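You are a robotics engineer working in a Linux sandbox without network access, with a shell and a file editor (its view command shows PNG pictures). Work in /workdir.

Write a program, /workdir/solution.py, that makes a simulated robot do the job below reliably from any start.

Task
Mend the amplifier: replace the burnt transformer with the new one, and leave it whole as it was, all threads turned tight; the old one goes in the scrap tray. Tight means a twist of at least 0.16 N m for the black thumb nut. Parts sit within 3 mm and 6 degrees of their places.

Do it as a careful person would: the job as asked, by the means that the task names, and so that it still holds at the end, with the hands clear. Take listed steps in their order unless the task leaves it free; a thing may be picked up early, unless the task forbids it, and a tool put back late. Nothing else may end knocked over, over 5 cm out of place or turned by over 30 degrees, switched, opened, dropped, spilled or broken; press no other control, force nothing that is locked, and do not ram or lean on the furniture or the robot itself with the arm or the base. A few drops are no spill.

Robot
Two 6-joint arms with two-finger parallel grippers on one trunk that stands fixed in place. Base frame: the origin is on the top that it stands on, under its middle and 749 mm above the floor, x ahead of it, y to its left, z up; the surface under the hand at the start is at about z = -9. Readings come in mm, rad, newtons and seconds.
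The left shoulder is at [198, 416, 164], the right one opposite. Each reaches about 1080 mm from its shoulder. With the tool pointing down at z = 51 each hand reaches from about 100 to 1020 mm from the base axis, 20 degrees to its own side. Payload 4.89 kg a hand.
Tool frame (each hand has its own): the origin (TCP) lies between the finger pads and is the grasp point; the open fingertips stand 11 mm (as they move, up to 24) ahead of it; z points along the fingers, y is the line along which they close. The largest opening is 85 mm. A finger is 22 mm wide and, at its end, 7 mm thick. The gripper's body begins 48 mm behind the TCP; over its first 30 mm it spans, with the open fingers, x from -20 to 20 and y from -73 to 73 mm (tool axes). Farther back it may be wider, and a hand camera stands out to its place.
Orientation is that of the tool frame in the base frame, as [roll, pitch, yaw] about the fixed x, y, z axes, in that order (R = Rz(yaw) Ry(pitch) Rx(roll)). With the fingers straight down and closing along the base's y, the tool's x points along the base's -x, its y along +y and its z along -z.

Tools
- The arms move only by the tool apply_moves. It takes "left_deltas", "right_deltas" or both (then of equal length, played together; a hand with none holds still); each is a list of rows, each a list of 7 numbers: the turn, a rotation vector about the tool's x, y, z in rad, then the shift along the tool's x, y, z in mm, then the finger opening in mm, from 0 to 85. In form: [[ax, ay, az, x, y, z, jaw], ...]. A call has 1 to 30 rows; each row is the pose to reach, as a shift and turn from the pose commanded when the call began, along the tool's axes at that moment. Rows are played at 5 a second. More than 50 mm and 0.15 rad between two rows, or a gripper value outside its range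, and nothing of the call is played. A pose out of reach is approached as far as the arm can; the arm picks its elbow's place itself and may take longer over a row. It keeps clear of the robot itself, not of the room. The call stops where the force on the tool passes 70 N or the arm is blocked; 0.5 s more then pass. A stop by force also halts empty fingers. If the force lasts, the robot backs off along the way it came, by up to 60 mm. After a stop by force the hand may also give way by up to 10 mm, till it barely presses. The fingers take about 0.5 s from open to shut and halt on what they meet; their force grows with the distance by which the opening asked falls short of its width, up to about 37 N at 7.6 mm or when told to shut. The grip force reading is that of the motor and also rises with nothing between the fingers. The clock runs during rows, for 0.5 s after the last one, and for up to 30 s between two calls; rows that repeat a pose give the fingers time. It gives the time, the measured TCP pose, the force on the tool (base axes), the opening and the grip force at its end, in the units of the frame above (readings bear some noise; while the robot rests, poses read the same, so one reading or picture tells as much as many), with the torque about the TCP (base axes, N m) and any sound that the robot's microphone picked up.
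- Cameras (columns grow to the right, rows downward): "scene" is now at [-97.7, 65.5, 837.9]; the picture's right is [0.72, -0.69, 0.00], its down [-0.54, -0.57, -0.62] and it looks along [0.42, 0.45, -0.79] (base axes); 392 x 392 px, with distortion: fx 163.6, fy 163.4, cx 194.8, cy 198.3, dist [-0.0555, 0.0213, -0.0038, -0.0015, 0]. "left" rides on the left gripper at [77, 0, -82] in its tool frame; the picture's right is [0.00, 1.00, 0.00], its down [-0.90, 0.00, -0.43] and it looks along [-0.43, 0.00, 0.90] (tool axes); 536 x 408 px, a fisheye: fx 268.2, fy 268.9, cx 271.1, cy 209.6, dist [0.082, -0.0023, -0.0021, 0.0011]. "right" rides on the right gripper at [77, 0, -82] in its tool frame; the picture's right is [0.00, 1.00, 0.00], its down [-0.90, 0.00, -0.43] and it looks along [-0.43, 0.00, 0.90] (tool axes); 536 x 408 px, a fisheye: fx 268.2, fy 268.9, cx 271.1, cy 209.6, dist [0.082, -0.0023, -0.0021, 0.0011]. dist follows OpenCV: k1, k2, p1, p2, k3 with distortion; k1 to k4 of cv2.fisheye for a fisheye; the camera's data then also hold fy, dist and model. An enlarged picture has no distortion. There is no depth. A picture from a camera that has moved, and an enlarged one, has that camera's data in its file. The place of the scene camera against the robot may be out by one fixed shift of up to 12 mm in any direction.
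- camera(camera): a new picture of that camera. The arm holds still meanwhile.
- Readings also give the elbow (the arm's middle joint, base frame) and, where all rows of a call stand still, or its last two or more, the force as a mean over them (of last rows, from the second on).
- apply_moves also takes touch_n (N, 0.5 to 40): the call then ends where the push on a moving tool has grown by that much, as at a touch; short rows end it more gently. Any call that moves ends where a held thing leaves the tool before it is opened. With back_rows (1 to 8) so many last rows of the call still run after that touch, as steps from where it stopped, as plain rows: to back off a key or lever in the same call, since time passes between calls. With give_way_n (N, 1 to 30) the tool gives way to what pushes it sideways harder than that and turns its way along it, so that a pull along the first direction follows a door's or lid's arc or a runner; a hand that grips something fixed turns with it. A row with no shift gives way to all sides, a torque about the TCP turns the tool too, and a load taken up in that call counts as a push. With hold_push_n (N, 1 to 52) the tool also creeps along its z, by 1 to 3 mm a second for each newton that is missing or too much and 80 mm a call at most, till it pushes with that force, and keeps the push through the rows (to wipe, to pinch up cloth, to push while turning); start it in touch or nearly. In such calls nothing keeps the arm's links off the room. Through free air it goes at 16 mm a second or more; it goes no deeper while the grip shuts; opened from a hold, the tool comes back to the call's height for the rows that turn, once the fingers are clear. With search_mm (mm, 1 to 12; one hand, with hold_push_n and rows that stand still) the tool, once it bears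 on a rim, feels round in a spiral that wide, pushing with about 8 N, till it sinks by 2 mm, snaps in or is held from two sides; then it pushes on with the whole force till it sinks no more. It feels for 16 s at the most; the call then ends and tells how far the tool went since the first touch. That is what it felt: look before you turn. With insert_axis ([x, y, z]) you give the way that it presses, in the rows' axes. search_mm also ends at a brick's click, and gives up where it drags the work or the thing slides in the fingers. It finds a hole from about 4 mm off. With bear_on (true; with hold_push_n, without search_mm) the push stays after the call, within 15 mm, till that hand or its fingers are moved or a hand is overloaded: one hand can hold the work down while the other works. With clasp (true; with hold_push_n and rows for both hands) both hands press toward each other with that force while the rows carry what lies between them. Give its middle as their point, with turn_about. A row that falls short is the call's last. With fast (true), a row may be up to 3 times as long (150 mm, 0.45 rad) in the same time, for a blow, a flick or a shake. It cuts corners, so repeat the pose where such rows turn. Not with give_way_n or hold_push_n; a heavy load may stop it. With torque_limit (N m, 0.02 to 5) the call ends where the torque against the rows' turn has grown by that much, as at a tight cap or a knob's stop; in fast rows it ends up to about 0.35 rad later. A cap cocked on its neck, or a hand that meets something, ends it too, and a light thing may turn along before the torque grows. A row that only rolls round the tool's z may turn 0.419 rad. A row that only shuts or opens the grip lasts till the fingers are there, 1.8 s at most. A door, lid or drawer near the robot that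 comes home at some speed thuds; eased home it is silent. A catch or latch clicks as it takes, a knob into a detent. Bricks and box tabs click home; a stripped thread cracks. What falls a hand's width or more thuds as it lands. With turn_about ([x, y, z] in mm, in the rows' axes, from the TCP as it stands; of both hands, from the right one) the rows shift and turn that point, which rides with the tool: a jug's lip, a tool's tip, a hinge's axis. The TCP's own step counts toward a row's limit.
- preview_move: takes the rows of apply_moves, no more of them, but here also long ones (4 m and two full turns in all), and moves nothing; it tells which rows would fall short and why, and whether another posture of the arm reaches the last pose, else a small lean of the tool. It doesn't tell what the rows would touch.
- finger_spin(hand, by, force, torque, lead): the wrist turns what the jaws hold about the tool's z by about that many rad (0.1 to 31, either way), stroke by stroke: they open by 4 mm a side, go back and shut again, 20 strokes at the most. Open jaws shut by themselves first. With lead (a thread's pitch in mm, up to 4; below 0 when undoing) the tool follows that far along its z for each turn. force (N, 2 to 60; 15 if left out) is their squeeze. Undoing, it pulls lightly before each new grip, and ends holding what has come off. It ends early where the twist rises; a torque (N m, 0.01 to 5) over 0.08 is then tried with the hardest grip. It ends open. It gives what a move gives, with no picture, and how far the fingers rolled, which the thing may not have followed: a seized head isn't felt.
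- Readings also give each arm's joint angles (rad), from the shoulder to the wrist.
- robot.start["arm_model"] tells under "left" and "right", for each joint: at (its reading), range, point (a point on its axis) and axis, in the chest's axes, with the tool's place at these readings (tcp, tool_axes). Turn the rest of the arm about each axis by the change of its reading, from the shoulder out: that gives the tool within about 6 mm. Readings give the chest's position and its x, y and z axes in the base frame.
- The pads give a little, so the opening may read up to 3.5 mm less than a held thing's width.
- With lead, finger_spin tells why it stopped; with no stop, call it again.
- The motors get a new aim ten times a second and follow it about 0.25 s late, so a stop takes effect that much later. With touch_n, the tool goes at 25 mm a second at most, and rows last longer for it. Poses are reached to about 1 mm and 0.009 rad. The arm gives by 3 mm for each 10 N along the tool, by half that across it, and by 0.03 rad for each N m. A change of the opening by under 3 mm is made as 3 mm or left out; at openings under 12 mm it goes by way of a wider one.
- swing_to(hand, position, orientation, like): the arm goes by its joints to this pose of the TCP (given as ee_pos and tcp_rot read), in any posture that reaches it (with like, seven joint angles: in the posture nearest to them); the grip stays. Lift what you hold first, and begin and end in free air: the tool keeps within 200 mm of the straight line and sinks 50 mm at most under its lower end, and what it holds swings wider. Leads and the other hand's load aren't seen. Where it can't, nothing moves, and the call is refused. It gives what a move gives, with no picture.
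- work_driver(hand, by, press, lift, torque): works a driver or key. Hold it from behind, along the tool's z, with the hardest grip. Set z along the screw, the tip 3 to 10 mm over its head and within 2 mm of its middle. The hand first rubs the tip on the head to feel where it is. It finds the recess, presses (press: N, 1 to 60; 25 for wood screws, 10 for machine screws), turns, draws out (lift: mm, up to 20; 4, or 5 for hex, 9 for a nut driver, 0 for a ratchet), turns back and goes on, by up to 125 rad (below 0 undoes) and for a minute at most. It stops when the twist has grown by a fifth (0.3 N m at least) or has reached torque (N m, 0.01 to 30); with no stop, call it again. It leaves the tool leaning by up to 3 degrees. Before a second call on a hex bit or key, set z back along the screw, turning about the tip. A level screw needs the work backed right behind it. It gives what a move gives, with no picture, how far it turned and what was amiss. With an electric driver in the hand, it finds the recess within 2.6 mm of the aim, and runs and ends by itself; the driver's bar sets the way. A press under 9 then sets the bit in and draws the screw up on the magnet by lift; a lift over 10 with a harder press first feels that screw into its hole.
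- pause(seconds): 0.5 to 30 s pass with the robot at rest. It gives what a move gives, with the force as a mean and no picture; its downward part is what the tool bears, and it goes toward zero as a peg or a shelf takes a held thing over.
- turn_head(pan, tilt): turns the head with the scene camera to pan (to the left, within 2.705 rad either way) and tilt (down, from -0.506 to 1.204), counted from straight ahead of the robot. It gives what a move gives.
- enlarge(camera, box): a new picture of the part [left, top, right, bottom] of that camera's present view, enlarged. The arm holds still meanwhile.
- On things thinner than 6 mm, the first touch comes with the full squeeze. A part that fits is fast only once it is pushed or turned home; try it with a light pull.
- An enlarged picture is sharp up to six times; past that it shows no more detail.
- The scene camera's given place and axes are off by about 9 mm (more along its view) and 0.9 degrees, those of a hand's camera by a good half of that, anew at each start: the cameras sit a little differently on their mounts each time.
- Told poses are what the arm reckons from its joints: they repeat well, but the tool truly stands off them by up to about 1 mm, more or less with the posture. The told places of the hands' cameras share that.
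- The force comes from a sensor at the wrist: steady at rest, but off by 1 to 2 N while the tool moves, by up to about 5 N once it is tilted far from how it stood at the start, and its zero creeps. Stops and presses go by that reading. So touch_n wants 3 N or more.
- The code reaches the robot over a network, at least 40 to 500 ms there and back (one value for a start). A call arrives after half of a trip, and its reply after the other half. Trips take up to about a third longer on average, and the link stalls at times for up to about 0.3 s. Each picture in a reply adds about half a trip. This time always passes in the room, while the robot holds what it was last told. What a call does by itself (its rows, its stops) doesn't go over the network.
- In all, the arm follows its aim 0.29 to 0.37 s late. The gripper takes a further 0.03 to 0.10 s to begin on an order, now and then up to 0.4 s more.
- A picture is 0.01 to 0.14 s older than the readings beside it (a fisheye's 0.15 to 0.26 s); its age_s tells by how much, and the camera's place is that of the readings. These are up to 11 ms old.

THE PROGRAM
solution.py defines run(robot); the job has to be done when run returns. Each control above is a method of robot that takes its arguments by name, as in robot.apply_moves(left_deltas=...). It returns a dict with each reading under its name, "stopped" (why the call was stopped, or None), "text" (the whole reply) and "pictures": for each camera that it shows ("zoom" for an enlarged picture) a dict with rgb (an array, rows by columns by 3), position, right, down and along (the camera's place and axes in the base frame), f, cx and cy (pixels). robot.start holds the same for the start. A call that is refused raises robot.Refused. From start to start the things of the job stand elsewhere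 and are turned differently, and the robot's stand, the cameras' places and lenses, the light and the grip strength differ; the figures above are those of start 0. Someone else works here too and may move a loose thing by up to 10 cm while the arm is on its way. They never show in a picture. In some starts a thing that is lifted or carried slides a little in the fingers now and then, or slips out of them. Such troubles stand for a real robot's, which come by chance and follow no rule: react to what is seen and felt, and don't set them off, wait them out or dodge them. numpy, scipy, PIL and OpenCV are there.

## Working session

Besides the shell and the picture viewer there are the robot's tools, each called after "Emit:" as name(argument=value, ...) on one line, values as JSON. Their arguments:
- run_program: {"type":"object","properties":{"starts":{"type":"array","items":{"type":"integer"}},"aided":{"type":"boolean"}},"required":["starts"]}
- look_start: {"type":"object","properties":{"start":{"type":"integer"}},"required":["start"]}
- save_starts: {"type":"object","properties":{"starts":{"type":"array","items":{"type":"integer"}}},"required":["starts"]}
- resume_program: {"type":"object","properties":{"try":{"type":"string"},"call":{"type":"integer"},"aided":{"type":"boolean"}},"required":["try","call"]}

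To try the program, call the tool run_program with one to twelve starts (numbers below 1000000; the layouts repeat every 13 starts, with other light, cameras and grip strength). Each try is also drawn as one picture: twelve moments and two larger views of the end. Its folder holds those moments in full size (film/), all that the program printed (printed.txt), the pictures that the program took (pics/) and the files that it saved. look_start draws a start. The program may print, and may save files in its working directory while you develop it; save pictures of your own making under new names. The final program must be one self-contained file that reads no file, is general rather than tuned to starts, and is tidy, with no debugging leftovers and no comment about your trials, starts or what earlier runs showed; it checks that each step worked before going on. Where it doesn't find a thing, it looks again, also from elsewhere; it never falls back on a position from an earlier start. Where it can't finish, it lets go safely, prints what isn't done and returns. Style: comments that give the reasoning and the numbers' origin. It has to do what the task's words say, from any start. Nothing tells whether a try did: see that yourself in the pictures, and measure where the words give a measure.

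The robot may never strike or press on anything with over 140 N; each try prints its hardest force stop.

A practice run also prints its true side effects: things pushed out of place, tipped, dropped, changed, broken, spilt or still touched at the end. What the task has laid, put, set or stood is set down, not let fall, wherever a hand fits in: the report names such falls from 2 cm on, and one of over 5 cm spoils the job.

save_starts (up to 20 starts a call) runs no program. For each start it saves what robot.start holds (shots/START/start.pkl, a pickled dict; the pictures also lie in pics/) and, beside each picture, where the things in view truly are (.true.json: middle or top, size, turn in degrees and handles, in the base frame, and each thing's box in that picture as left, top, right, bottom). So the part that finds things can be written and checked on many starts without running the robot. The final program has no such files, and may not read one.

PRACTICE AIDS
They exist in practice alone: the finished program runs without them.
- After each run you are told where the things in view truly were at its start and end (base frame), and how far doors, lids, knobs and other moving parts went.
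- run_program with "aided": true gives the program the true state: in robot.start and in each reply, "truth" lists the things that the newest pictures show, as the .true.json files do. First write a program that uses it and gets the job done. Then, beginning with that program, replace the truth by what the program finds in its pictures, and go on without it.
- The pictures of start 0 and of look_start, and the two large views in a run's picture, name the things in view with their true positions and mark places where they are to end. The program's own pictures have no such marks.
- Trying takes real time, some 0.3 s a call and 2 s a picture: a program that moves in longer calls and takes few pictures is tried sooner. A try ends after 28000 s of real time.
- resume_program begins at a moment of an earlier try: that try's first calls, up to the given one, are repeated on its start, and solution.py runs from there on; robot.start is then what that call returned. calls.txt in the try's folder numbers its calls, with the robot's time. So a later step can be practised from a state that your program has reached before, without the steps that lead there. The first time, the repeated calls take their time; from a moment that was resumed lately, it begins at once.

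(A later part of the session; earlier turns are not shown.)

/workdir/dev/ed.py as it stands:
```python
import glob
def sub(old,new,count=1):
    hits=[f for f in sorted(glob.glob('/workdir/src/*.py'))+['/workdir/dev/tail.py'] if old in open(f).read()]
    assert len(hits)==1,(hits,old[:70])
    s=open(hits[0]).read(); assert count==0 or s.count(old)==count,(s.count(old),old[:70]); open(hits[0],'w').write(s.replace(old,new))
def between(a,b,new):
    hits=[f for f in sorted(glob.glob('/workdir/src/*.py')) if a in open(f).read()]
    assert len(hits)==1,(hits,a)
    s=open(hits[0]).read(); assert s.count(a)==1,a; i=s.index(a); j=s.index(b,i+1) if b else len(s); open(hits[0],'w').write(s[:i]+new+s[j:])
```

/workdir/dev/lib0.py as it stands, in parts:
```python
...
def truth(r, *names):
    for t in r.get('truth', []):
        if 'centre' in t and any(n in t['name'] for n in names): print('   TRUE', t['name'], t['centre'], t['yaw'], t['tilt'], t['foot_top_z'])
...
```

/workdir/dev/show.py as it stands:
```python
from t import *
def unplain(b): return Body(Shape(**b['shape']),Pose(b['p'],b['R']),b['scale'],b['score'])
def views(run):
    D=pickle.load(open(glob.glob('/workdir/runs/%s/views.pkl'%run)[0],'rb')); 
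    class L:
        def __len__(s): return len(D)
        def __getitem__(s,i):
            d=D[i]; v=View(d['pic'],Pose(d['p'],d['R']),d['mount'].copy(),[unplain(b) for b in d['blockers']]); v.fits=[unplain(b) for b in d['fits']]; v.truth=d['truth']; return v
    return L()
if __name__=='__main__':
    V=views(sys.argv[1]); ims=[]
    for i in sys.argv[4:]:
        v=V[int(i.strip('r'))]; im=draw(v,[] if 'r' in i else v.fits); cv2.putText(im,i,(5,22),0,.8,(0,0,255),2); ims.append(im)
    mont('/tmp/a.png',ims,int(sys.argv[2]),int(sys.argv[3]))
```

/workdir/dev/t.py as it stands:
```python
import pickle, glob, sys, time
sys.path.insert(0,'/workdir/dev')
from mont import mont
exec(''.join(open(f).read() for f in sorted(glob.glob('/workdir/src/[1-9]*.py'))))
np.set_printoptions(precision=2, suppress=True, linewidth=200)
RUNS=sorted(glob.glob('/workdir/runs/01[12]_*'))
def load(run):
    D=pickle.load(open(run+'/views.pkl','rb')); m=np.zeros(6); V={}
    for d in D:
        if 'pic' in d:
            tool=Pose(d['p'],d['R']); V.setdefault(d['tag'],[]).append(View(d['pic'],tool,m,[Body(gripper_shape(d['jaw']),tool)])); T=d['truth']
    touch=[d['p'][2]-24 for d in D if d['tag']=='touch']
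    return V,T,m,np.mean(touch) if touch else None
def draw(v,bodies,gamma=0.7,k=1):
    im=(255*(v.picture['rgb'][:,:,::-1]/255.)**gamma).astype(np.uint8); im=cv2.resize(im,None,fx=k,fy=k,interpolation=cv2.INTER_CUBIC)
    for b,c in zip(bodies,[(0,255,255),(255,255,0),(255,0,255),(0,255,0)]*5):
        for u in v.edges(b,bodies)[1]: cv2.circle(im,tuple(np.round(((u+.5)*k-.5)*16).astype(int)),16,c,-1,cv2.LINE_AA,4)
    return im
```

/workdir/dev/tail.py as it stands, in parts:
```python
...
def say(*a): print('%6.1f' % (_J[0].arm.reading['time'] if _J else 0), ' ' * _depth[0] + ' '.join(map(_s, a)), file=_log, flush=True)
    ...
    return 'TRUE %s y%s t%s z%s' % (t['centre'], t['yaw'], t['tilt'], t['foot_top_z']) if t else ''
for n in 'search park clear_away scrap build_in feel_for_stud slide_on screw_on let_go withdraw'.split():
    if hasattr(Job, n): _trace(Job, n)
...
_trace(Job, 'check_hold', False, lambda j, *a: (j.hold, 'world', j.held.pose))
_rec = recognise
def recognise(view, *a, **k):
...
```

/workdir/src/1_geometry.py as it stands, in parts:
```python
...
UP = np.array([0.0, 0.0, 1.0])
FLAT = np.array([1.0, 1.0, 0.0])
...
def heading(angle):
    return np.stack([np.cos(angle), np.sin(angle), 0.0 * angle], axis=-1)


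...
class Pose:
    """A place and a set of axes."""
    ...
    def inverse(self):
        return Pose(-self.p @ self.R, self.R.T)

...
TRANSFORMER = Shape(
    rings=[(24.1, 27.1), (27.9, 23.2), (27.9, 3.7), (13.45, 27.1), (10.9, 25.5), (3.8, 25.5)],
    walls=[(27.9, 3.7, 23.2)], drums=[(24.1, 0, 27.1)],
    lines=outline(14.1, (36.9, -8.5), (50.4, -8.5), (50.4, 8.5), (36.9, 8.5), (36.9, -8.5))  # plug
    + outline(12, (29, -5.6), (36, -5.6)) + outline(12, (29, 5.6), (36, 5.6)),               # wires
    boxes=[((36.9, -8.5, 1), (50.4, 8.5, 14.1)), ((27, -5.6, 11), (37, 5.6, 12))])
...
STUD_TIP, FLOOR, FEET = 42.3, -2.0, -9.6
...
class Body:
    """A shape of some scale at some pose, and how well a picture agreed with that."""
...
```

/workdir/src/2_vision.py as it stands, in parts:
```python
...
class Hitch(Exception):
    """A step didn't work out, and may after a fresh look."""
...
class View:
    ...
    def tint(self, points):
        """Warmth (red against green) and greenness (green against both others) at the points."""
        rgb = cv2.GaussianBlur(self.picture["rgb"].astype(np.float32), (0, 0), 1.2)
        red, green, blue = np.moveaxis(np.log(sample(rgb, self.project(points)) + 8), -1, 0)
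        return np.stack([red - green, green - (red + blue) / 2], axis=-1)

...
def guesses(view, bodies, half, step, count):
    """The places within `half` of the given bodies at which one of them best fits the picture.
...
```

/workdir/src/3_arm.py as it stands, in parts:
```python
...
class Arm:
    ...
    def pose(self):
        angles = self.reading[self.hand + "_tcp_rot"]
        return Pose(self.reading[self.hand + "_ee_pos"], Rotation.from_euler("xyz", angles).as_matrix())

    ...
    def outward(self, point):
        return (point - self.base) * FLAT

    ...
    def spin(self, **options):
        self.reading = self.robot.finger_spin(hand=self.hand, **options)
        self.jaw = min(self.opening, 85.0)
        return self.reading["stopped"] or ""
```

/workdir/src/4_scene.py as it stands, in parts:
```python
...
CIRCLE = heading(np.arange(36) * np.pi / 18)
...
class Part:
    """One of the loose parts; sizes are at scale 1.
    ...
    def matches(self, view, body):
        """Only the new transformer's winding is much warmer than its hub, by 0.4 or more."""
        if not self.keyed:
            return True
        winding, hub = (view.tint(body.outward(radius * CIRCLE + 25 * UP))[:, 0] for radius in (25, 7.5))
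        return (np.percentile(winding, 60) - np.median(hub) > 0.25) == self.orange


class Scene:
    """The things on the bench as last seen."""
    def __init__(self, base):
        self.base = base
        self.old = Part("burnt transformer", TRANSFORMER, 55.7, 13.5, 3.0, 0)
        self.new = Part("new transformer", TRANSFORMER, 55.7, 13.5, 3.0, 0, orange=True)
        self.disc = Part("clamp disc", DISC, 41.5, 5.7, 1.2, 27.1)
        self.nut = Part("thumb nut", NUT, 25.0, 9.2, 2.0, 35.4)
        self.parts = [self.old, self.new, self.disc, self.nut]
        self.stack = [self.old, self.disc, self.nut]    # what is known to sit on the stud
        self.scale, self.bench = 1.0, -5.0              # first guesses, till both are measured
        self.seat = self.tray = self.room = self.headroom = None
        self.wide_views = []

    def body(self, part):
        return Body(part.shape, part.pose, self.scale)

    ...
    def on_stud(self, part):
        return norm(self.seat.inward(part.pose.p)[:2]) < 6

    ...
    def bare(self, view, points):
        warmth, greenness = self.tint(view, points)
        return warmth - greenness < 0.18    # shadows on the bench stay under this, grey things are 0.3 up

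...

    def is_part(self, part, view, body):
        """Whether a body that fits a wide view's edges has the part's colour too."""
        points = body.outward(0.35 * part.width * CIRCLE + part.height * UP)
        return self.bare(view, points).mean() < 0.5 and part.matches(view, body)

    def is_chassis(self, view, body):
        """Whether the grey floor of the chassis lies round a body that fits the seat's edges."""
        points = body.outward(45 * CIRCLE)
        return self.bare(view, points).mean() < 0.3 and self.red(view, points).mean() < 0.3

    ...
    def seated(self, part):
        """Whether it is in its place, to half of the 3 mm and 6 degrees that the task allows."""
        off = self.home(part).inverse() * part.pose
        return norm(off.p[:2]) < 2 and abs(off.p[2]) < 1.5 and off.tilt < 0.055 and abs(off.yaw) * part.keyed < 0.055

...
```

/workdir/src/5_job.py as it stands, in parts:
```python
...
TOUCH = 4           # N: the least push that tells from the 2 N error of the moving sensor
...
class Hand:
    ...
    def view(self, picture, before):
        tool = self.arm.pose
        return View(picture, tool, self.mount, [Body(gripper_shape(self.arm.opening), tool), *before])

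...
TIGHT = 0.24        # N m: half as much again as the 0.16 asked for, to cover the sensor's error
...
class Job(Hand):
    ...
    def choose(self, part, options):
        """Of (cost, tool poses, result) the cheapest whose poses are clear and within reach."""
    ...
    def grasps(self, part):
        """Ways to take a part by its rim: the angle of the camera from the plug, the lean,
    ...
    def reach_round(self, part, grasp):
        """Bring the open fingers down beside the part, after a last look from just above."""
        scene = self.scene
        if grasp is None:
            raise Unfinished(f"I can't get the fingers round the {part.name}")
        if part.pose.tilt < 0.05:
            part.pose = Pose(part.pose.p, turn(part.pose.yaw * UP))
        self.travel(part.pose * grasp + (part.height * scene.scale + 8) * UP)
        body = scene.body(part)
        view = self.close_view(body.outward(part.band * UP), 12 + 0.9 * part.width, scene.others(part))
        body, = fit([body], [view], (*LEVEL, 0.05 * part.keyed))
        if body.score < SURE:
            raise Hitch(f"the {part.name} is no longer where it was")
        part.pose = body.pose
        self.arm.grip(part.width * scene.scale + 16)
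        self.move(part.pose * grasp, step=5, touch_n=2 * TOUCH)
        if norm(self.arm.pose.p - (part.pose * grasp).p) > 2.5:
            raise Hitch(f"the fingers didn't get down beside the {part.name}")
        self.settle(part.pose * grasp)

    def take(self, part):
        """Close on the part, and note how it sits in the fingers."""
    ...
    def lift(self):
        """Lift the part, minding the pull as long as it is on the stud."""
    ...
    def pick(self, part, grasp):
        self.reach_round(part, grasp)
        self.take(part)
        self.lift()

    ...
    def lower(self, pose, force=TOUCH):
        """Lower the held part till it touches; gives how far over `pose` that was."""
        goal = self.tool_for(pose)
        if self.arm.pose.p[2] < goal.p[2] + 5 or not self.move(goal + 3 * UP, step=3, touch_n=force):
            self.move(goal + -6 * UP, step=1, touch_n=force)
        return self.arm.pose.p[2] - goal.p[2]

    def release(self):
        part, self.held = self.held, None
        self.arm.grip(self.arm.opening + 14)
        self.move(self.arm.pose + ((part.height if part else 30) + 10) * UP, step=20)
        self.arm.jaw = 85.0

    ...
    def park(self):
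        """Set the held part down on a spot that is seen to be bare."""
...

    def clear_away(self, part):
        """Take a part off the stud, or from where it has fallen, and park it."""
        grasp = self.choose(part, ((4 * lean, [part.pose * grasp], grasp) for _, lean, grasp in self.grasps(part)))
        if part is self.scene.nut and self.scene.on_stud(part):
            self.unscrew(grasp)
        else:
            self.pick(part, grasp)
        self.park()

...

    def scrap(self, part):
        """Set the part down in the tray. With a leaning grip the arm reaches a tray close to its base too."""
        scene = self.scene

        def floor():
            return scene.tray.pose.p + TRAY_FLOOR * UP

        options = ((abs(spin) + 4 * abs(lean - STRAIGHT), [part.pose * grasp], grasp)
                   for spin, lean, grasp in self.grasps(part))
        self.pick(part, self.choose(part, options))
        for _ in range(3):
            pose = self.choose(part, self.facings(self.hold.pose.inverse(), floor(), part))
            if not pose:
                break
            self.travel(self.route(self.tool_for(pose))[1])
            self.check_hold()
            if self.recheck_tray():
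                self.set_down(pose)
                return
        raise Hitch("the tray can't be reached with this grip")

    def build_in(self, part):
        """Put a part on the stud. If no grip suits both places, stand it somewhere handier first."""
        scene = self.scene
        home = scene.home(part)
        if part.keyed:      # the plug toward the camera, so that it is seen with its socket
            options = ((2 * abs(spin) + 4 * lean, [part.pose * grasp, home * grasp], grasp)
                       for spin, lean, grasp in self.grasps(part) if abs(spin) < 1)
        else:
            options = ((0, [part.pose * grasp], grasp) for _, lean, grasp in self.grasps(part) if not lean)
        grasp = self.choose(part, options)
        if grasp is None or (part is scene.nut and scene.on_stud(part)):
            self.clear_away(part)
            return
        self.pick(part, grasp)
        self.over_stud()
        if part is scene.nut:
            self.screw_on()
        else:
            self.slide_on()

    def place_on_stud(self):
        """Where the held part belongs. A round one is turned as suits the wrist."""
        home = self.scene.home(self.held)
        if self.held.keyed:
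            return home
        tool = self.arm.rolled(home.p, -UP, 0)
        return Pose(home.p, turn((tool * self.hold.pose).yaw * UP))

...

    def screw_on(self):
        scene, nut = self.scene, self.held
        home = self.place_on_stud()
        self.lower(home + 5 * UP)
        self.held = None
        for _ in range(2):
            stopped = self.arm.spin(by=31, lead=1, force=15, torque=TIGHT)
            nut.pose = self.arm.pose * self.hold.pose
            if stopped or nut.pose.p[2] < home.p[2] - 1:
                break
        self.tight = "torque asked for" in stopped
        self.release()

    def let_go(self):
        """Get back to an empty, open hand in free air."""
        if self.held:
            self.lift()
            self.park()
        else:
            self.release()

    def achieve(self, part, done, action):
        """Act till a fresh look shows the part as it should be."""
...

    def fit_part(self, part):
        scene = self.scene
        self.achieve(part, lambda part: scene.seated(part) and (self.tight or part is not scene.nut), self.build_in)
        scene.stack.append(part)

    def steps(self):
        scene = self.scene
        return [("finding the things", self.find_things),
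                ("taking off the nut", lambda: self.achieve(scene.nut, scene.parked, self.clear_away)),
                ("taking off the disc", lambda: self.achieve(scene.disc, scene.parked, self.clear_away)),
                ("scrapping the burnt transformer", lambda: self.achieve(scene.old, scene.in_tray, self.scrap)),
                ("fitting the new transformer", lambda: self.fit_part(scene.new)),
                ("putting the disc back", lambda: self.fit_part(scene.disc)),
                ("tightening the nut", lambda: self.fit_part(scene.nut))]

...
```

```bash
cd /workdir && for s in 0 2 3 5; do echo == $s; ./lg 017_start$s | grep find_things; ./lg 017_start$s 200 | sed -n '/build_in thumb/,$p' | grep -v "recognise\|choose\|check_hold" | sed -n '1,/< locate \[/p' | cut -c8-; ./lg 017_start$s | grep '!!' | cut -c8-| sort | uniq -c; done; for s in 1 4; do ./lg 017_start$s | sed -n '/search new/,$p' | head -4; done
```

```text
== 0
 81.3 < find_things [326.1 582.3 0.4 y-123.0 t0.0] 1.00 [ 6.37 -2.56 -6.57] [-0.07 -0.03 0.01] bench -9.14 nut [ 0.04 -0.03 36.4 ]
> build_in thumb
fit (V73) ([398.2 684.2 -10.6 y-0.0 t0.0] s0.996 q0.01)
!! Hitch the thumb nut is no longer where it was
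> search thumb nut .
< search [470.1 628.3 -7.7 y-0.0 t1.4] s0.996 q0.81
fit (V77 V78) ([469.3 628.5 -8.2 y0.0 t1.1] s0.996 q0.70)
< locate [469.3 628.5 -8.2 y0.0 t1.1] TRUE [470.0, 628.0, -2.0] y153.0 t0 z[-9.0, 5.0]
      2 !! Hitch the thumb nut is no longer where it was
      1 !! Unfinished 6 goes at the thumb nut failed: the thumb nut is no longer where it was
== 2
 90.2 < find_things [276.6 547.8 6.9 y-71.7 t0.0] 1.00 [ 2.93 3.55 -11.52] [ 0.07 -0.43 -0.29] bench -2.65 nut [ 0.07 0.03 35.57]
> build_in thumb
fit (V61) ([278.3 676.2 -2.7 y0.0 t0.0] s1.000 q0.69)
< take [0.2 0.0 25.6 y-112.8 t179.7] s1.004 q0.62 w/s 24.81
< locate_chassis True [275.5 547.4 7.2 y-71.3 t0.0]
> screw_on
~ R4 TOUCH (274.50 546.80 73.50) (-0.10 1.40 -1.00) 24.80
< lower 0.73
~ finger_spin fingers rolled: 18.326 | strokes: 7 (275.10 547.90 69.70) (0.50 0.20 0.00) 37.40
~ finger_spin fingers rolled: 15.708 | strokes: 6 (273.80 546.80 66.80) (0.50 -0.30 0.40) 37.40
fit (V65 V66) ([273.9 546.7 42.6 y-0.0 t0.3] s1.000 q0.73)
< refit_seat [274.1 547.8 7.2 y-71.5 t0.0]
< locate [273.9 546.7 42.6 y-0.0 t0.3] TRUE [274.0, 547.0, 50.0] y-36.0 t0 z[43.0, 57.0]
      1 !! Unfinished 6 goes at the thumb nut failed: it didn't end up in its place
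== 3
 93.7 < find_things [204.5 680.1 7.9 y-84.2 t0.0] 1.06 [ 2.96 4.95 -5.82] [-0.66 0.56 -0.09] bench -2.32 nut [ 0.02 -0.03 36.93]
> build_in thumb
fit (V56) ([174.1 805.3 -1.6 y0.0 t0.0] s1.063 q0.67)
< take [0.8 0.2 25.1 y-89.6 t179.9] s1.063 q0.61 w/s 24.93
< locate_chassis True [204.2 680.4 8.3 y-84.2 t0.0]
> screw_on
~ R1 TOUCH (204.10 681.00 77.70) (0.20 -0.90 -2.40) 26.50
< lower 2.32
~ finger_spin fingers rolled: 18.326 | strokes: 7 (204.30 680.20 76.30) (-0.20 0.20 0.70) 39.30
~ finger_spin fingers rolled: 15.708 | strokes: 6 (204.20 680.60 74.20) (0.00 0.60 -0.20) 39.90
fit (V60 V61) ([203.7 680.0 47.2 y-152.4 t0.6] s1.063 q0.76)
< refit_seat [203.6 680.7 8.3 y-84.0 t0.0]
< locate [203.7 680.0 47.2 y-152.4 t0.6] TRUE [204.0, 680.0, 54.0] y42.0 t0 z[47.0, 61.0]
      1 !! Unfinished 6 goes at the thumb nut failed: it didn't end up in its place
== 5
 93.0 < find_things [464.0 579.4 7.5 y-87.0 t0.0] 1.07 [ 0.38 3.89 13.92] [ 0.21 0.44 -0.79] bench -2.69 nut [ 0. 0.05 36.06]
> build_in thumb
fit (V63) ([461.7 707.3 -2.8 y-0.0 t0.0] s1.066 q0.71)
< take [0.6 0.2 25.3 y-134.7 t179.8] s1.072 q0.66 w/s 24.20
< locate_chassis True [462.5 579.5 7.3 y-86.5 t0.0]
> screw_on
~ R4 TOUCH (462.60 579.80 76.90) (1.00 -0.80 0.70) 25.80
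< lower 1.89
~ finger_spin fingers rolled: 18.326 | strokes: 7 (462.00 579.00 73.40) (0.80 -0.50 -0.10) 39.10
~ finger_spin fingers rolled: 15.708 | strokes: 6 (461.20 579.20 70.70) (0.90 0.10 -0.50) 38.80
fit (V67 V68) ([461.8 579.6 45.7 y0.0 t0.2] s1.066 q0.76)
< refit_seat [460.9 579.7 7.3 y-85.2 t0.0]
< locate [461.8 579.6 45.7 y0.0 t0.2] TRUE [462.0, 579.0, 54.0] y121.0 t0 z[47.0, 61.0]
      1 !! Unfinished 6 goes at the thumb nut failed: it didn't end up in its place
 71.4 > search new transformer .
 102.4 !! Unfinished I can't find the new transformer
 102.4 > withdraw
 102.4 > let_go
 71.1 > search new transformer .
 102.4 !! Unfinished I can't find the new transformer
 102.4 > withdraw
 102.4 > let_go
```

```bash
cd /workdir && cat > /tmp/t7.py <<'E'
from show import *
for s in range(6):
    V=views('017_start%d'%s); sc=Scene(np.array([60,420,0.])); W=sc.wide_views=[V[i] for i in range(4)]; t=V[5].truth['new transformer']; sc.scale=t['size'][0]/78; sc.bench=t['foot_top_z'][0]
    c=(np.array(t['centre'])-11*heading(np.radians(t['yaw'])))*FLAT+sc.bench*UP; o=str(s)
    for v in W:
        v.mount[:]=V[10].mount
        g=guesses(v,[Body(TRANSFORMER,Pose(c),sc.scale)],20,1.5,1)[0]
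        w=[v.tint(g.outward(r*CIRCLE+25*UP))[:,0] for r in (25,7.5)]
        o+=' | q%.2f bare%.1f w%.2f %.2f hub%.2f'%(g.score,sc.bare(v,g.outward(19.5*CIRCLE+27*UP)).mean(),*np.percentile(w[0],[60,85]),np.median(w[1]))
    print(o)
E
./py /tmp/t7.py
```

```text
0 | q0.00 bare1.0 w-0.28 -0.26 hub-0.29 | q0.90 bare0.0 w0.42 0.46 hub0.19 | q0.94 bare0.0 w0.45 0.48 hub0.17 | q0.96 bare0.0 w0.41 0.43 hub0.16
1 | q0.77 bare0.0 w0.33 0.51 hub0.37 | q0.89 bare0.0 w0.31 0.41 hub0.31 | q0.94 bare0.0 w0.30 0.35 hub0.30 | q0.83 bare0.0 w0.40 0.43 hub0.39
2 | q0.00 bare0.3 w-0.04 -0.02 hub-0.02 | q0.18 bare0.0 w0.26 0.35 hub0.32 | q0.91 bare0.0 w0.51 0.54 hub0.19 | q0.94 bare0.0 w0.48 0.50 hub0.18
3 | q0.84 bare0.0 w0.40 0.45 hub0.14 | q0.91 bare0.0 w0.41 0.44 hub0.12 | q0.86 bare0.0 w0.42 0.45 hub0.20 | q0.82 bare0.0 w0.41 0.45 hub0.31
4 | q0.78 bare0.0 w0.47 0.56 hub0.37 | q0.91 bare0.0 w0.49 0.54 hub0.27 | q0.95 bare0.0 w0.35 0.39 hub0.21 | q0.89 bare0.0 w0.51 0.54 hub0.29
5 | q0.18 bare0.1 w0.37 0.58 hub0.57 | q0.93 bare0.0 w0.56 0.62 hub0.22 | q0.92 bare0.0 w0.58 0.59 hub0.27 | q0.90 bare0.0 w0.58 0.60 hub0.31
```

```bash
cd /workdir && ./py - <<'E'
from ed import *
between('''    def is_part(self''','''    def is_chassis(''','''    def is_part(self, part, view, body):
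        """Whether a body that fits a wide view's edges could be the part by its colour too."""
        points = body.outward(0.4 * part.width * CIRCLE + 0.95 * part.height * UP)
        warm = np.percentile(self.tint(view, points)[0], 75) > 0.35     # grey is up to 0.3 warmer than the bench
        return self.bare(view, points).mean() < 0.5 and (warm or not part.orange)

''')
sub("np.percentile(winding, 60)","np.percentile(winding, 70)")
sub('NUT, 25.0, 9.2, 2.0, 35.4','NUT, 24.9, 9.2, 3.0, 35.6')
between('''    def screw_on(self):''','''    def let_go(''','''    def start_nut(self):
        """Stand the nut on the stud's tip and give it its first turns."""
        nut = self.held
        self.lower(self.place_on_stud() + (STUD_TIP - nut.level - 1) * UP, 1.5 * TOUCH)
        self.held = None
        self.tight = "torque asked for" in self.spin_nut(self.hold.pose.inverse(), 1)
        self.release()

    def tighten(self):
        """Turn the nut on till the wrist feels the torque."""
        # The stud has six turns of thread to go through, and a call makes two or three.
        for _ in range(4):
            grasp = self.easy_grasp(self.scene.nut)
            self.reach_round(self.scene.nut, grasp)
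            self.tight = "torque asked for" in self.spin_nut(grasp, 1)
            self.release()
            if self.tight:
                return True
        return False

    def screw_on(self, nut):
        """A nut that jams above its seat, or never comes tight, is taken off to be started anew."""
        if not self.scene.on_stud(nut):
            self.build_in(nut)
        elif self.tight or nut.pose.tilt > 0.15 or not self.tighten():
            self.clear_away(nut)

''')
sub('''        if part is scene.nut:
            self.screw_on()''','''        if part is scene.nut:
            self.start_nut()''')
sub("if grasp is None or (part is scene.nut and scene.on_stud(part)):","if grasp is None:")
between('''    def clear_away(self, part):''','''    def scrap(''','''    def easy_grasp(self, part):
        return self.choose(part, ((8 * lean, [part.pose * grasp], grasp) for _, lean, grasp in self.grasps(part)))

    def clear_away(self, part):
        """Take a part off the stud, or from where it lies, and park it."""
        if part is self.scene.nut and self.scene.on_stud(part):
            self.unscrew()
        else:
            self.pick(part, self.easy_grasp(part))
        self.park()

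    def spin_nut(self, grasp, way):
        """One go of turning the nut on (1) or off (-1) its thread, whose pitch is 1 mm."""
        stopped = self.arm.spin(by=31 * way, lead=way, force=15 if way > 0 else 30,
                                torque=TIGHT if way > 0 else 2 * TIGHT)
        self.scene.nut.pose = Pose((self.arm.pose * grasp.inverse()).p)
        return stopped

    def unscrew(self):
        scene, nut = self.scene, self.scene.nut
        self.tight = False
        # The fingers are centred anew for each go; off centre they would walk the chassis along.
        for _ in range(5):
            grasp = self.easy_grasp(nut)
            self.reach_round(nut, grasp)
            scene.stack = [part for part in scene.stack if part is not nut]
            if "come off" in self.spin_nut(grasp, -1):
                self.take(nut)
                self.lift()
                return
            self.release()
        raise Hitch("the nut didn't come off")

''')
between('''    def fit_part(self''','''    def steps(''','''    def fit_part(self, part):
        self.achieve(part, self.scene.seated, self.build_in)
        self.scene.stack.append(part)

    def fit_nut(self):
        self.achieve(self.scene.nut, lambda nut: self.tight and self.scene.seated(nut), self.screw_on)

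''')
sub('lambda: self.fit_part(scene.nut))]','self.fit_nut)]')
sub("slide_on screw_on let_go","slide_on start_nut tighten let_go")
sub("_rec = recognise","""_m = Part.matches
def _mm(self, view, body):
    if self.keyed:
        w, h = (view.tint(body.outward(radius * CIRCLE + 25 * UP))[:, 0] for radius in (25, 7.5)); say('matches', self, np.percentile(w, [50, 70, 85]) - np.median(h))
    return _m(self, view, body)
Part.matches = _mm
_rec = recognise""")
E
./build; ./lg 017_start0 | grep -B3 -A3 "no longer" | cut -c1-120 | head -24
```

```text
1519 solution.py
 534.8 > build_in thumb
 534.8 < choose [-0.0 -0.0 25.4 y-157.5 t180.0]
 538.4 fit (V73) ([398.2 684.2 -10.6 y-0.0 t0.0] s0.996 q0.01)
 538.4 !! Hitch the thumb nut is no longer where it was
 540.8 recognise V74 [398.8 690.8 33.9 y0.0 t0.3] s0.996 q0.04
 540.8 > search thumb nut .
 547.8 recognise V76 [470.1 628.3 -7.7 y-0.0 t1.4] s0.996 q0.81
--
 710.7 > clear_away thumb
 710.7 < choose [0.0 0.0 25.4 y45.0 t180.0]
 715.0 fit (V85) ([326.5 583.9 36.9 y-138.7 t12.5] s0.996 q0.38)
 715.0 !! Hitch the thumb nut is no longer where it was
 718.8 recognise V86 [326.1 583.4 35.9 y-138.0 t5.0] s0.996 q0.85
 722.1 fit (V86 V87) ([326.4 582.7 35.6 y-138.0 t2.1] s0.996 q0.72)
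 722.1 < refit_seat [326.6 582.6 1.5 y-123.0 t0.0]
--
1272.6 recognise V104 [397.8 685.0 -9.5 y-0.0 t0.8] s0.996 q0.77
1275.6 fit (V104 V105) ([397.4 684.7 -8.0 y-0.0 t0.1] s0.996 q0.68)
1275.6 < locate [397.4 684.7 -8.0 y-0.0 t0.1] TRUE [398.0, 685.0, -2.0] y-42.0 t0 z[-9.0, 5.0]
1275.6 !! Unfinished 6 goes at the thumb nut failed: the thumb nut is no longer where it was
1275.6 > withdraw
1275.6 > let_go
1279.8 END cpu 55 views 106
```

Emit:
run_program(starts=[1,4,6,8,9,10,11,12], aided=true)

```text
start 1: the program ran to its end; ended at 684 s after 307 calls; force stops 0; side effects: none; picture: runs/018_start1/film.png
truly, at the start (base frame, mm): amplifier chassis middle [527.0, 436.0, 22.0], turned -116.0 degrees; new transformer middle [425.0, 289.0, 10.0], turned 139.0 degrees; clamp disc middle [556.0, 478.0, 36.0], turned -116.0 degrees; black thumb nut middle [556.0, 478.0, 47.0], turned -116.0 degrees; burnt transformer middle [552.0, 468.0, 19.0], turned -116.0 degrees; scrap tray top [206.0, 94.0, 1.0], turned 62.0 degrees; amplifier leaflet middle [583.0, 80.0, 127.0], turned -132.0 degrees; scrap tray middle [206.0, 94.0, 10.0], turned -118.0 degrees
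truly, at the end (base frame, mm): amplifier chassis middle [526.0, 437.0, 22.0], turned -116.0 degrees; new transformer middle [550.0, 470.0, 19.0], turned -114.0 degrees; clamp disc middle [555.0, 479.0, 36.0], turned -110.0 degrees; black thumb nut middle [555.0, 479.0, 47.0], turned 55.0 degrees; burnt transformer middle [206.0, 95.0, 14.0], turned 134.0 degrees; scrap tray top [206.0, 94.0, 1.0], turned 62.0 degrees; amplifier leaflet middle [583.0, 80.0, 127.0], turned -132.0 degrees
The amplifier is mended and the burnt transformer is in the scrap tray.

start 4: the program ran to its end; ended at 668 s after 347 calls; force stops 0; side effects: none; picture: runs/018_start4/film.png
truly, at the start (base frame, mm): amplifier chassis middle [475.0, 475.0, 24.0], turned -139.0 degrees; new transformer middle [397.0, 250.0, 11.0], turned -98.0 degrees; clamp disc middle [522.0, 504.0, 39.0], turned -139.0 degrees; black thumb nut middle [522.0, 504.0, 50.0], turned -139.0 degrees; burnt transformer middle [513.0, 497.0, 21.0], turned -139.0 degrees; scrap tray top [287.0, 124.0, 1.0], turned 37.0 degrees; amplifier leaflet middle [589.0, 164.0, 123.0], turned -134.0 degrees; scrap tray middle [287.0, 124.0, 9.0], turned -143.0 degrees
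truly, at the end (base frame, mm): amplifier chassis middle [475.0, 475.0, 24.0], turned -139.0 degrees; new transformer middle [513.0, 497.0, 21.0], turned -139.0 degrees; clamp disc middle [521.0, 504.0, 39.0], turned 177.0 degrees; black thumb nut middle [522.0, 504.0, 50.0], turned -82.0 degrees; burnt transformer middle [286.0, 124.0, 15.0], turned 150.0 degrees; scrap tray top [287.0, 124.0, 1.0], turned 37.0 degrees; amplifier leaflet middle [589.0, 164.0, 123.0], turned -134.0 degrees
The amplifier is mended and the burnt transformer is in the scrap tray.

start 6: the program ran to its end; ended at 410 s after 181 calls; force stops 0; side effects: none; picture: runs/018_start6/film.png
truly, at the start (base frame, mm): amplifier chassis middle [293.0, 591.0, 18.0], turned -145.0 degrees; new transformer middle [286.0, 331.0, 5.0], turned 111.0 degrees; clamp disc middle [342.0, 615.0, 33.0], turned -145.0 degrees; black thumb nut middle [342.0, 615.0, 45.0], turned 13.0 degrees; burnt transformer middle [332.0, 608.0, 15.0], turned -145.0 degrees; scrap tray top [258.0, 160.0, -5.0], turned 88.0 degrees; amplifier leaflet middle [562.0, 297.0, 119.0], turned -84.0 degrees; scrap tray middle [258.0, 160.0, 4.0], turned -92.0 degrees
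truly, at the end (base frame, mm): amplifier chassis middle [293.0, 590.0, 18.0], turned -145.0 degrees; new transformer middle [286.0, 331.0, 5.0], turned 111.0 degrees; clamp disc middle [262.0, 740.0, -4.0], turned -123.0 degrees; black thumb nut middle [455.0, 677.0, -2.0], turned -86.0 degrees; burnt transformer middle [319.0, 462.0, 5.0], turned -160.0 degrees; scrap tray top [258.0, 160.0, -5.0], turned 88.0 degrees; amplifier leaflet middle [562.0, 297.0, 119.0], turned -84.0 degrees; scrap tray middle [258.0, 160.0, 4.0], turned -92.0 degrees; dimmer switch middle [206.0, -442.0, 17.0], turned -86.0 degrees; blue battery middle [198.0, -517.0, 8.0], turned -90.0 degrees
Stopped: I can't make out how the burnt transformer lies. Not done: scrapping the burnt transformer, fitting the new transformer, putting the disc back, tightening the nut.

start 8: the program ran to its end; ended at 724 s after 377 calls; force stops 0; side effects: none; picture: runs/018_start8/film.png
truly, at the start (base frame, mm): amplifier chassis middle [195.0, 685.0, 22.0], turned -34.0 degrees; new transformer middle [225.0, 444.0, 9.0], turned -74.0 degrees; clamp disc middle [153.0, 723.0, 38.0], turned -34.0 degrees; black thumb nut middle [153.0, 723.0, 51.0], turned 157.0 degrees; burnt transformer middle [163.0, 717.0, 19.0], turned -34.0 degrees; scrap tray top [279.0, 284.0, -1.0], turned 96.0 degrees; scrap tray middle [279.0, 284.0, 7.0], turned -84.0 degrees; amplifier leaflet middle [568.0, 523.0, 125.0], turned -86.0 degrees
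truly, at the end (base frame, mm): amplifier chassis middle [194.0, 684.0, 22.0], turned -33.0 degrees; new transformer middle [162.0, 716.0, 19.0], turned -34.0 degrees; clamp disc middle [152.0, 722.0, 38.0], turned -36.0 degrees; black thumb nut middle [152.0, 722.0, 50.0], turned -81.0 degrees; burnt transformer middle [278.0, 284.0, 13.0], turned -179.0 degrees; scrap tray top [279.0, 284.0, -1.0], turned 96.0 degrees; dimmer switch middle [261.0, -388.0, 21.0], turned -81.0 degrees; blue battery middle [260.0, -463.0, 12.0], turned -85.0 degrees; lantern deck middle [384.0, -500.0, 11.0], turned -76.0 degrees; blue battery middle [259.0, -533.0, 12.0], turned 81.0 degrees
The amplifier is mended and the burnt transformer is in the scrap tray.

start 9: the program ran to its end; ended at 769 s after 438 calls; force stops 0; side effects: none; picture: runs/018_start9/film.png
truly, at the start (base frame, mm): amplifier chassis middle [236.0, 675.0, 20.0], turned -138.0 degrees; new transformer middle [235.0, 473.0, 8.0], turned -23.0 degrees; clamp disc middle [279.0, 703.0, 34.0], turned -138.0 degrees; black thumb nut middle [279.0, 703.0, 45.0], turned -138.0 degrees; burnt transformer middle [271.0, 696.0, 17.0], turned -138.0 degrees; scrap tray top [255.0, 270.0, -1.0], turned 94.0 degrees; amplifier leaflet middle [497.0, 342.0, 123.0], turned -85.0 degrees; scrap tray middle [255.0, 270.0, 6.0], turned -86.0 degrees; lantern deck middle [281.0, -490.0, 13.0], turned -81.0 degrees; dimmer switch middle [169.0, -367.0, 23.0], turned -86.0 degrees
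truly, at the end (base frame, mm): amplifier chassis middle [237.0, 674.0, 20.0], turned -138.0 degrees; new transformer middle [273.0, 696.0, 17.0], turned -139.0 degrees; clamp disc middle [281.0, 702.0, 34.0], turned -77.0 degrees; black thumb nut middle [280.0, 703.0, 45.0], turned -162.0 degrees; burnt transformer middle [254.0, 269.0, 12.0], turned 180.0 degrees; scrap tray top [255.0, 270.0, -1.0], turned 94.0 degrees; dimmer switch middle [169.0, -367.0, 23.0], turned -86.0 degrees; blue battery middle [161.0, -442.0, 12.0], turned -90.0 degrees; lantern deck middle [281.0, -490.0, 13.0], turned -81.0 degrees; amplifier leaflet middle [497.0, 342.0, 123.0], turned -85.0 degrees; blue battery middle [153.0, -511.0, 12.0], turned 76.0 degrees
The amplifier is mended and the burnt transformer is in the scrap tray.

start 10: the program ran to its end; ended at 689 s after 310 calls; force stops 0; side effects: none; picture: runs/018_start10/film.png
truly, at the start (base frame, mm): amplifier chassis middle [463.0, 462.0, 22.0], turned -96.0 degrees; new transformer middle [239.0, 350.0, 9.0], turned -179.0 degrees; clamp disc middle [478.0, 517.0, 38.0], turned -96.0 degrees; black thumb nut middle [478.0, 517.0, 51.0], turned -25.0 degrees; burnt transformer middle [477.0, 505.0, 19.0], turned -96.0 degrees; scrap tray top [212.0, 72.0, -2.0], turned 18.0 degrees; amplifier leaflet middle [620.0, 153.0, 134.0], turned -127.0 degrees; scrap tray middle [212.0, 72.0, 6.0], turned -162.0 degrees
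truly, at the end (base frame, mm): amplifier chassis middle [462.0, 462.0, 22.0], turned -96.0 degrees; new transformer middle [475.0, 505.0, 19.0], turned -95.0 degrees; clamp disc middle [477.0, 517.0, 38.0], turned -35.0 degrees; black thumb nut middle [476.0, 517.0, 49.0], turned -3.0 degrees; burnt transformer middle [210.0, 72.0, 13.0], turned 135.0 degrees; scrap tray top [212.0, 72.0, -2.0], turned 18.0 degrees; amplifier leaflet middle [620.0, 153.0, 134.0], turned -127.0 degrees
The amplifier is mended and the burnt transformer is in the scrap tray.

start 11: the program ran to its end; ended at 1071 s after 471 calls; force stops 0; side effects: none; picture: runs/018_start11/film.png
truly, at the start (base frame, mm): amplifier chassis middle [243.0, 598.0, 22.0], turned -36.0 degrees; new transformer middle [301.0, 396.0, 10.0], turned -11.0 degrees; clamp disc middle [206.0, 635.0, 37.0], turned -36.0 degrees; black thumb nut middle [206.0, 635.0, 48.0], turned -36.0 degrees; burnt transformer middle [215.0, 629.0, 20.0], turned -36.0 degrees; scrap tray top [125.0, 244.0, 1.0], turned -153.0 degrees; scrap tray middle [125.0, 244.0, 9.0], turned 27.0 degrees
truly, at the end (base frame, mm): amplifier chassis middle [240.0, 596.0, 22.0], turned -35.0 degrees; new transformer middle [211.0, 625.0, 20.0], turned -34.0 degrees; clamp disc middle [202.0, 631.0, 37.0], turned -24.0 degrees; black thumb nut middle [203.0, 632.0, 48.0], turned -153.0 degrees; burnt transformer middle [123.0, 244.0, 14.0], turned 150.0 degrees; scrap tray top [125.0, 244.0, 1.0], turned -153.0 degrees; amplifier leaflet middle [527.0, 431.0, 120.0], turned -92.0 degrees; dimmer switch middle [254.0, -525.0, 26.0], turned -78.0 degrees; scrap tray middle [125.0, 244.0, 9.0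], turned 27.0 degrees
The amplifier is mended and the burnt transformer is in the scrap tray.

start 12: the program ran to its end; ended at 602 s after 302 calls; force stops 0; side effects: none; picture: runs/018_start12/film.png
truly, at the start (base frame, mm): amplifier chassis middle [310.0, 690.0, 16.0], turned -96.0 degrees; new transformer middle [302.0, 469.0, 4.0], turned -47.0 degrees; clamp disc middle [323.0, 741.0, 31.0], turned -96.0 degrees; black thumb nut middle [323.0, 741.0, 43.0], turned -74.0 degrees; burnt transformer middle [322.0, 731.0, 14.0], turned -96.0 degrees; scrap tray top [225.0, 199.0, -5.0], turned 90.0 degrees; scrap tray middle [225.0, 199.0, 3.0], turned -90.0 degrees
truly, at the end (base frame, mm): amplifier chassis middle [309.0, 691.0, 16.0], turned -96.0 degrees; new transformer middle [321.0, 731.0, 14.0], turned -95.0 degrees; clamp disc middle [323.0, 741.0, 31.0], turned -132.0 degrees; black thumb nut middle [323.0, 742.0, 42.0], turned -17.0 degrees; burnt transformer middle [224.0, 199.0, 8.0], turned 150.0 degrees; scrap tray top [225.0, 199.0, -5.0], turned 90.0 degrees; amplifier leaflet middle [543.0, 560.0, 131.0], turned -88.0 degrees; dimmer switch middle [316.0, -378.0, 17.0], turned -76.0 degrees; blue battery middle [320.0, -453.0, 8.0], turned -80.0 degrees; blue battery middle [325.0, -523.0, 8.0], turned 86.0 degrees; lantern deck middle [447.0, -480.0, 9.0], turned -71.0 degrees
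The amplifier is mended and the burnt transformer is in the scrap tray.
```

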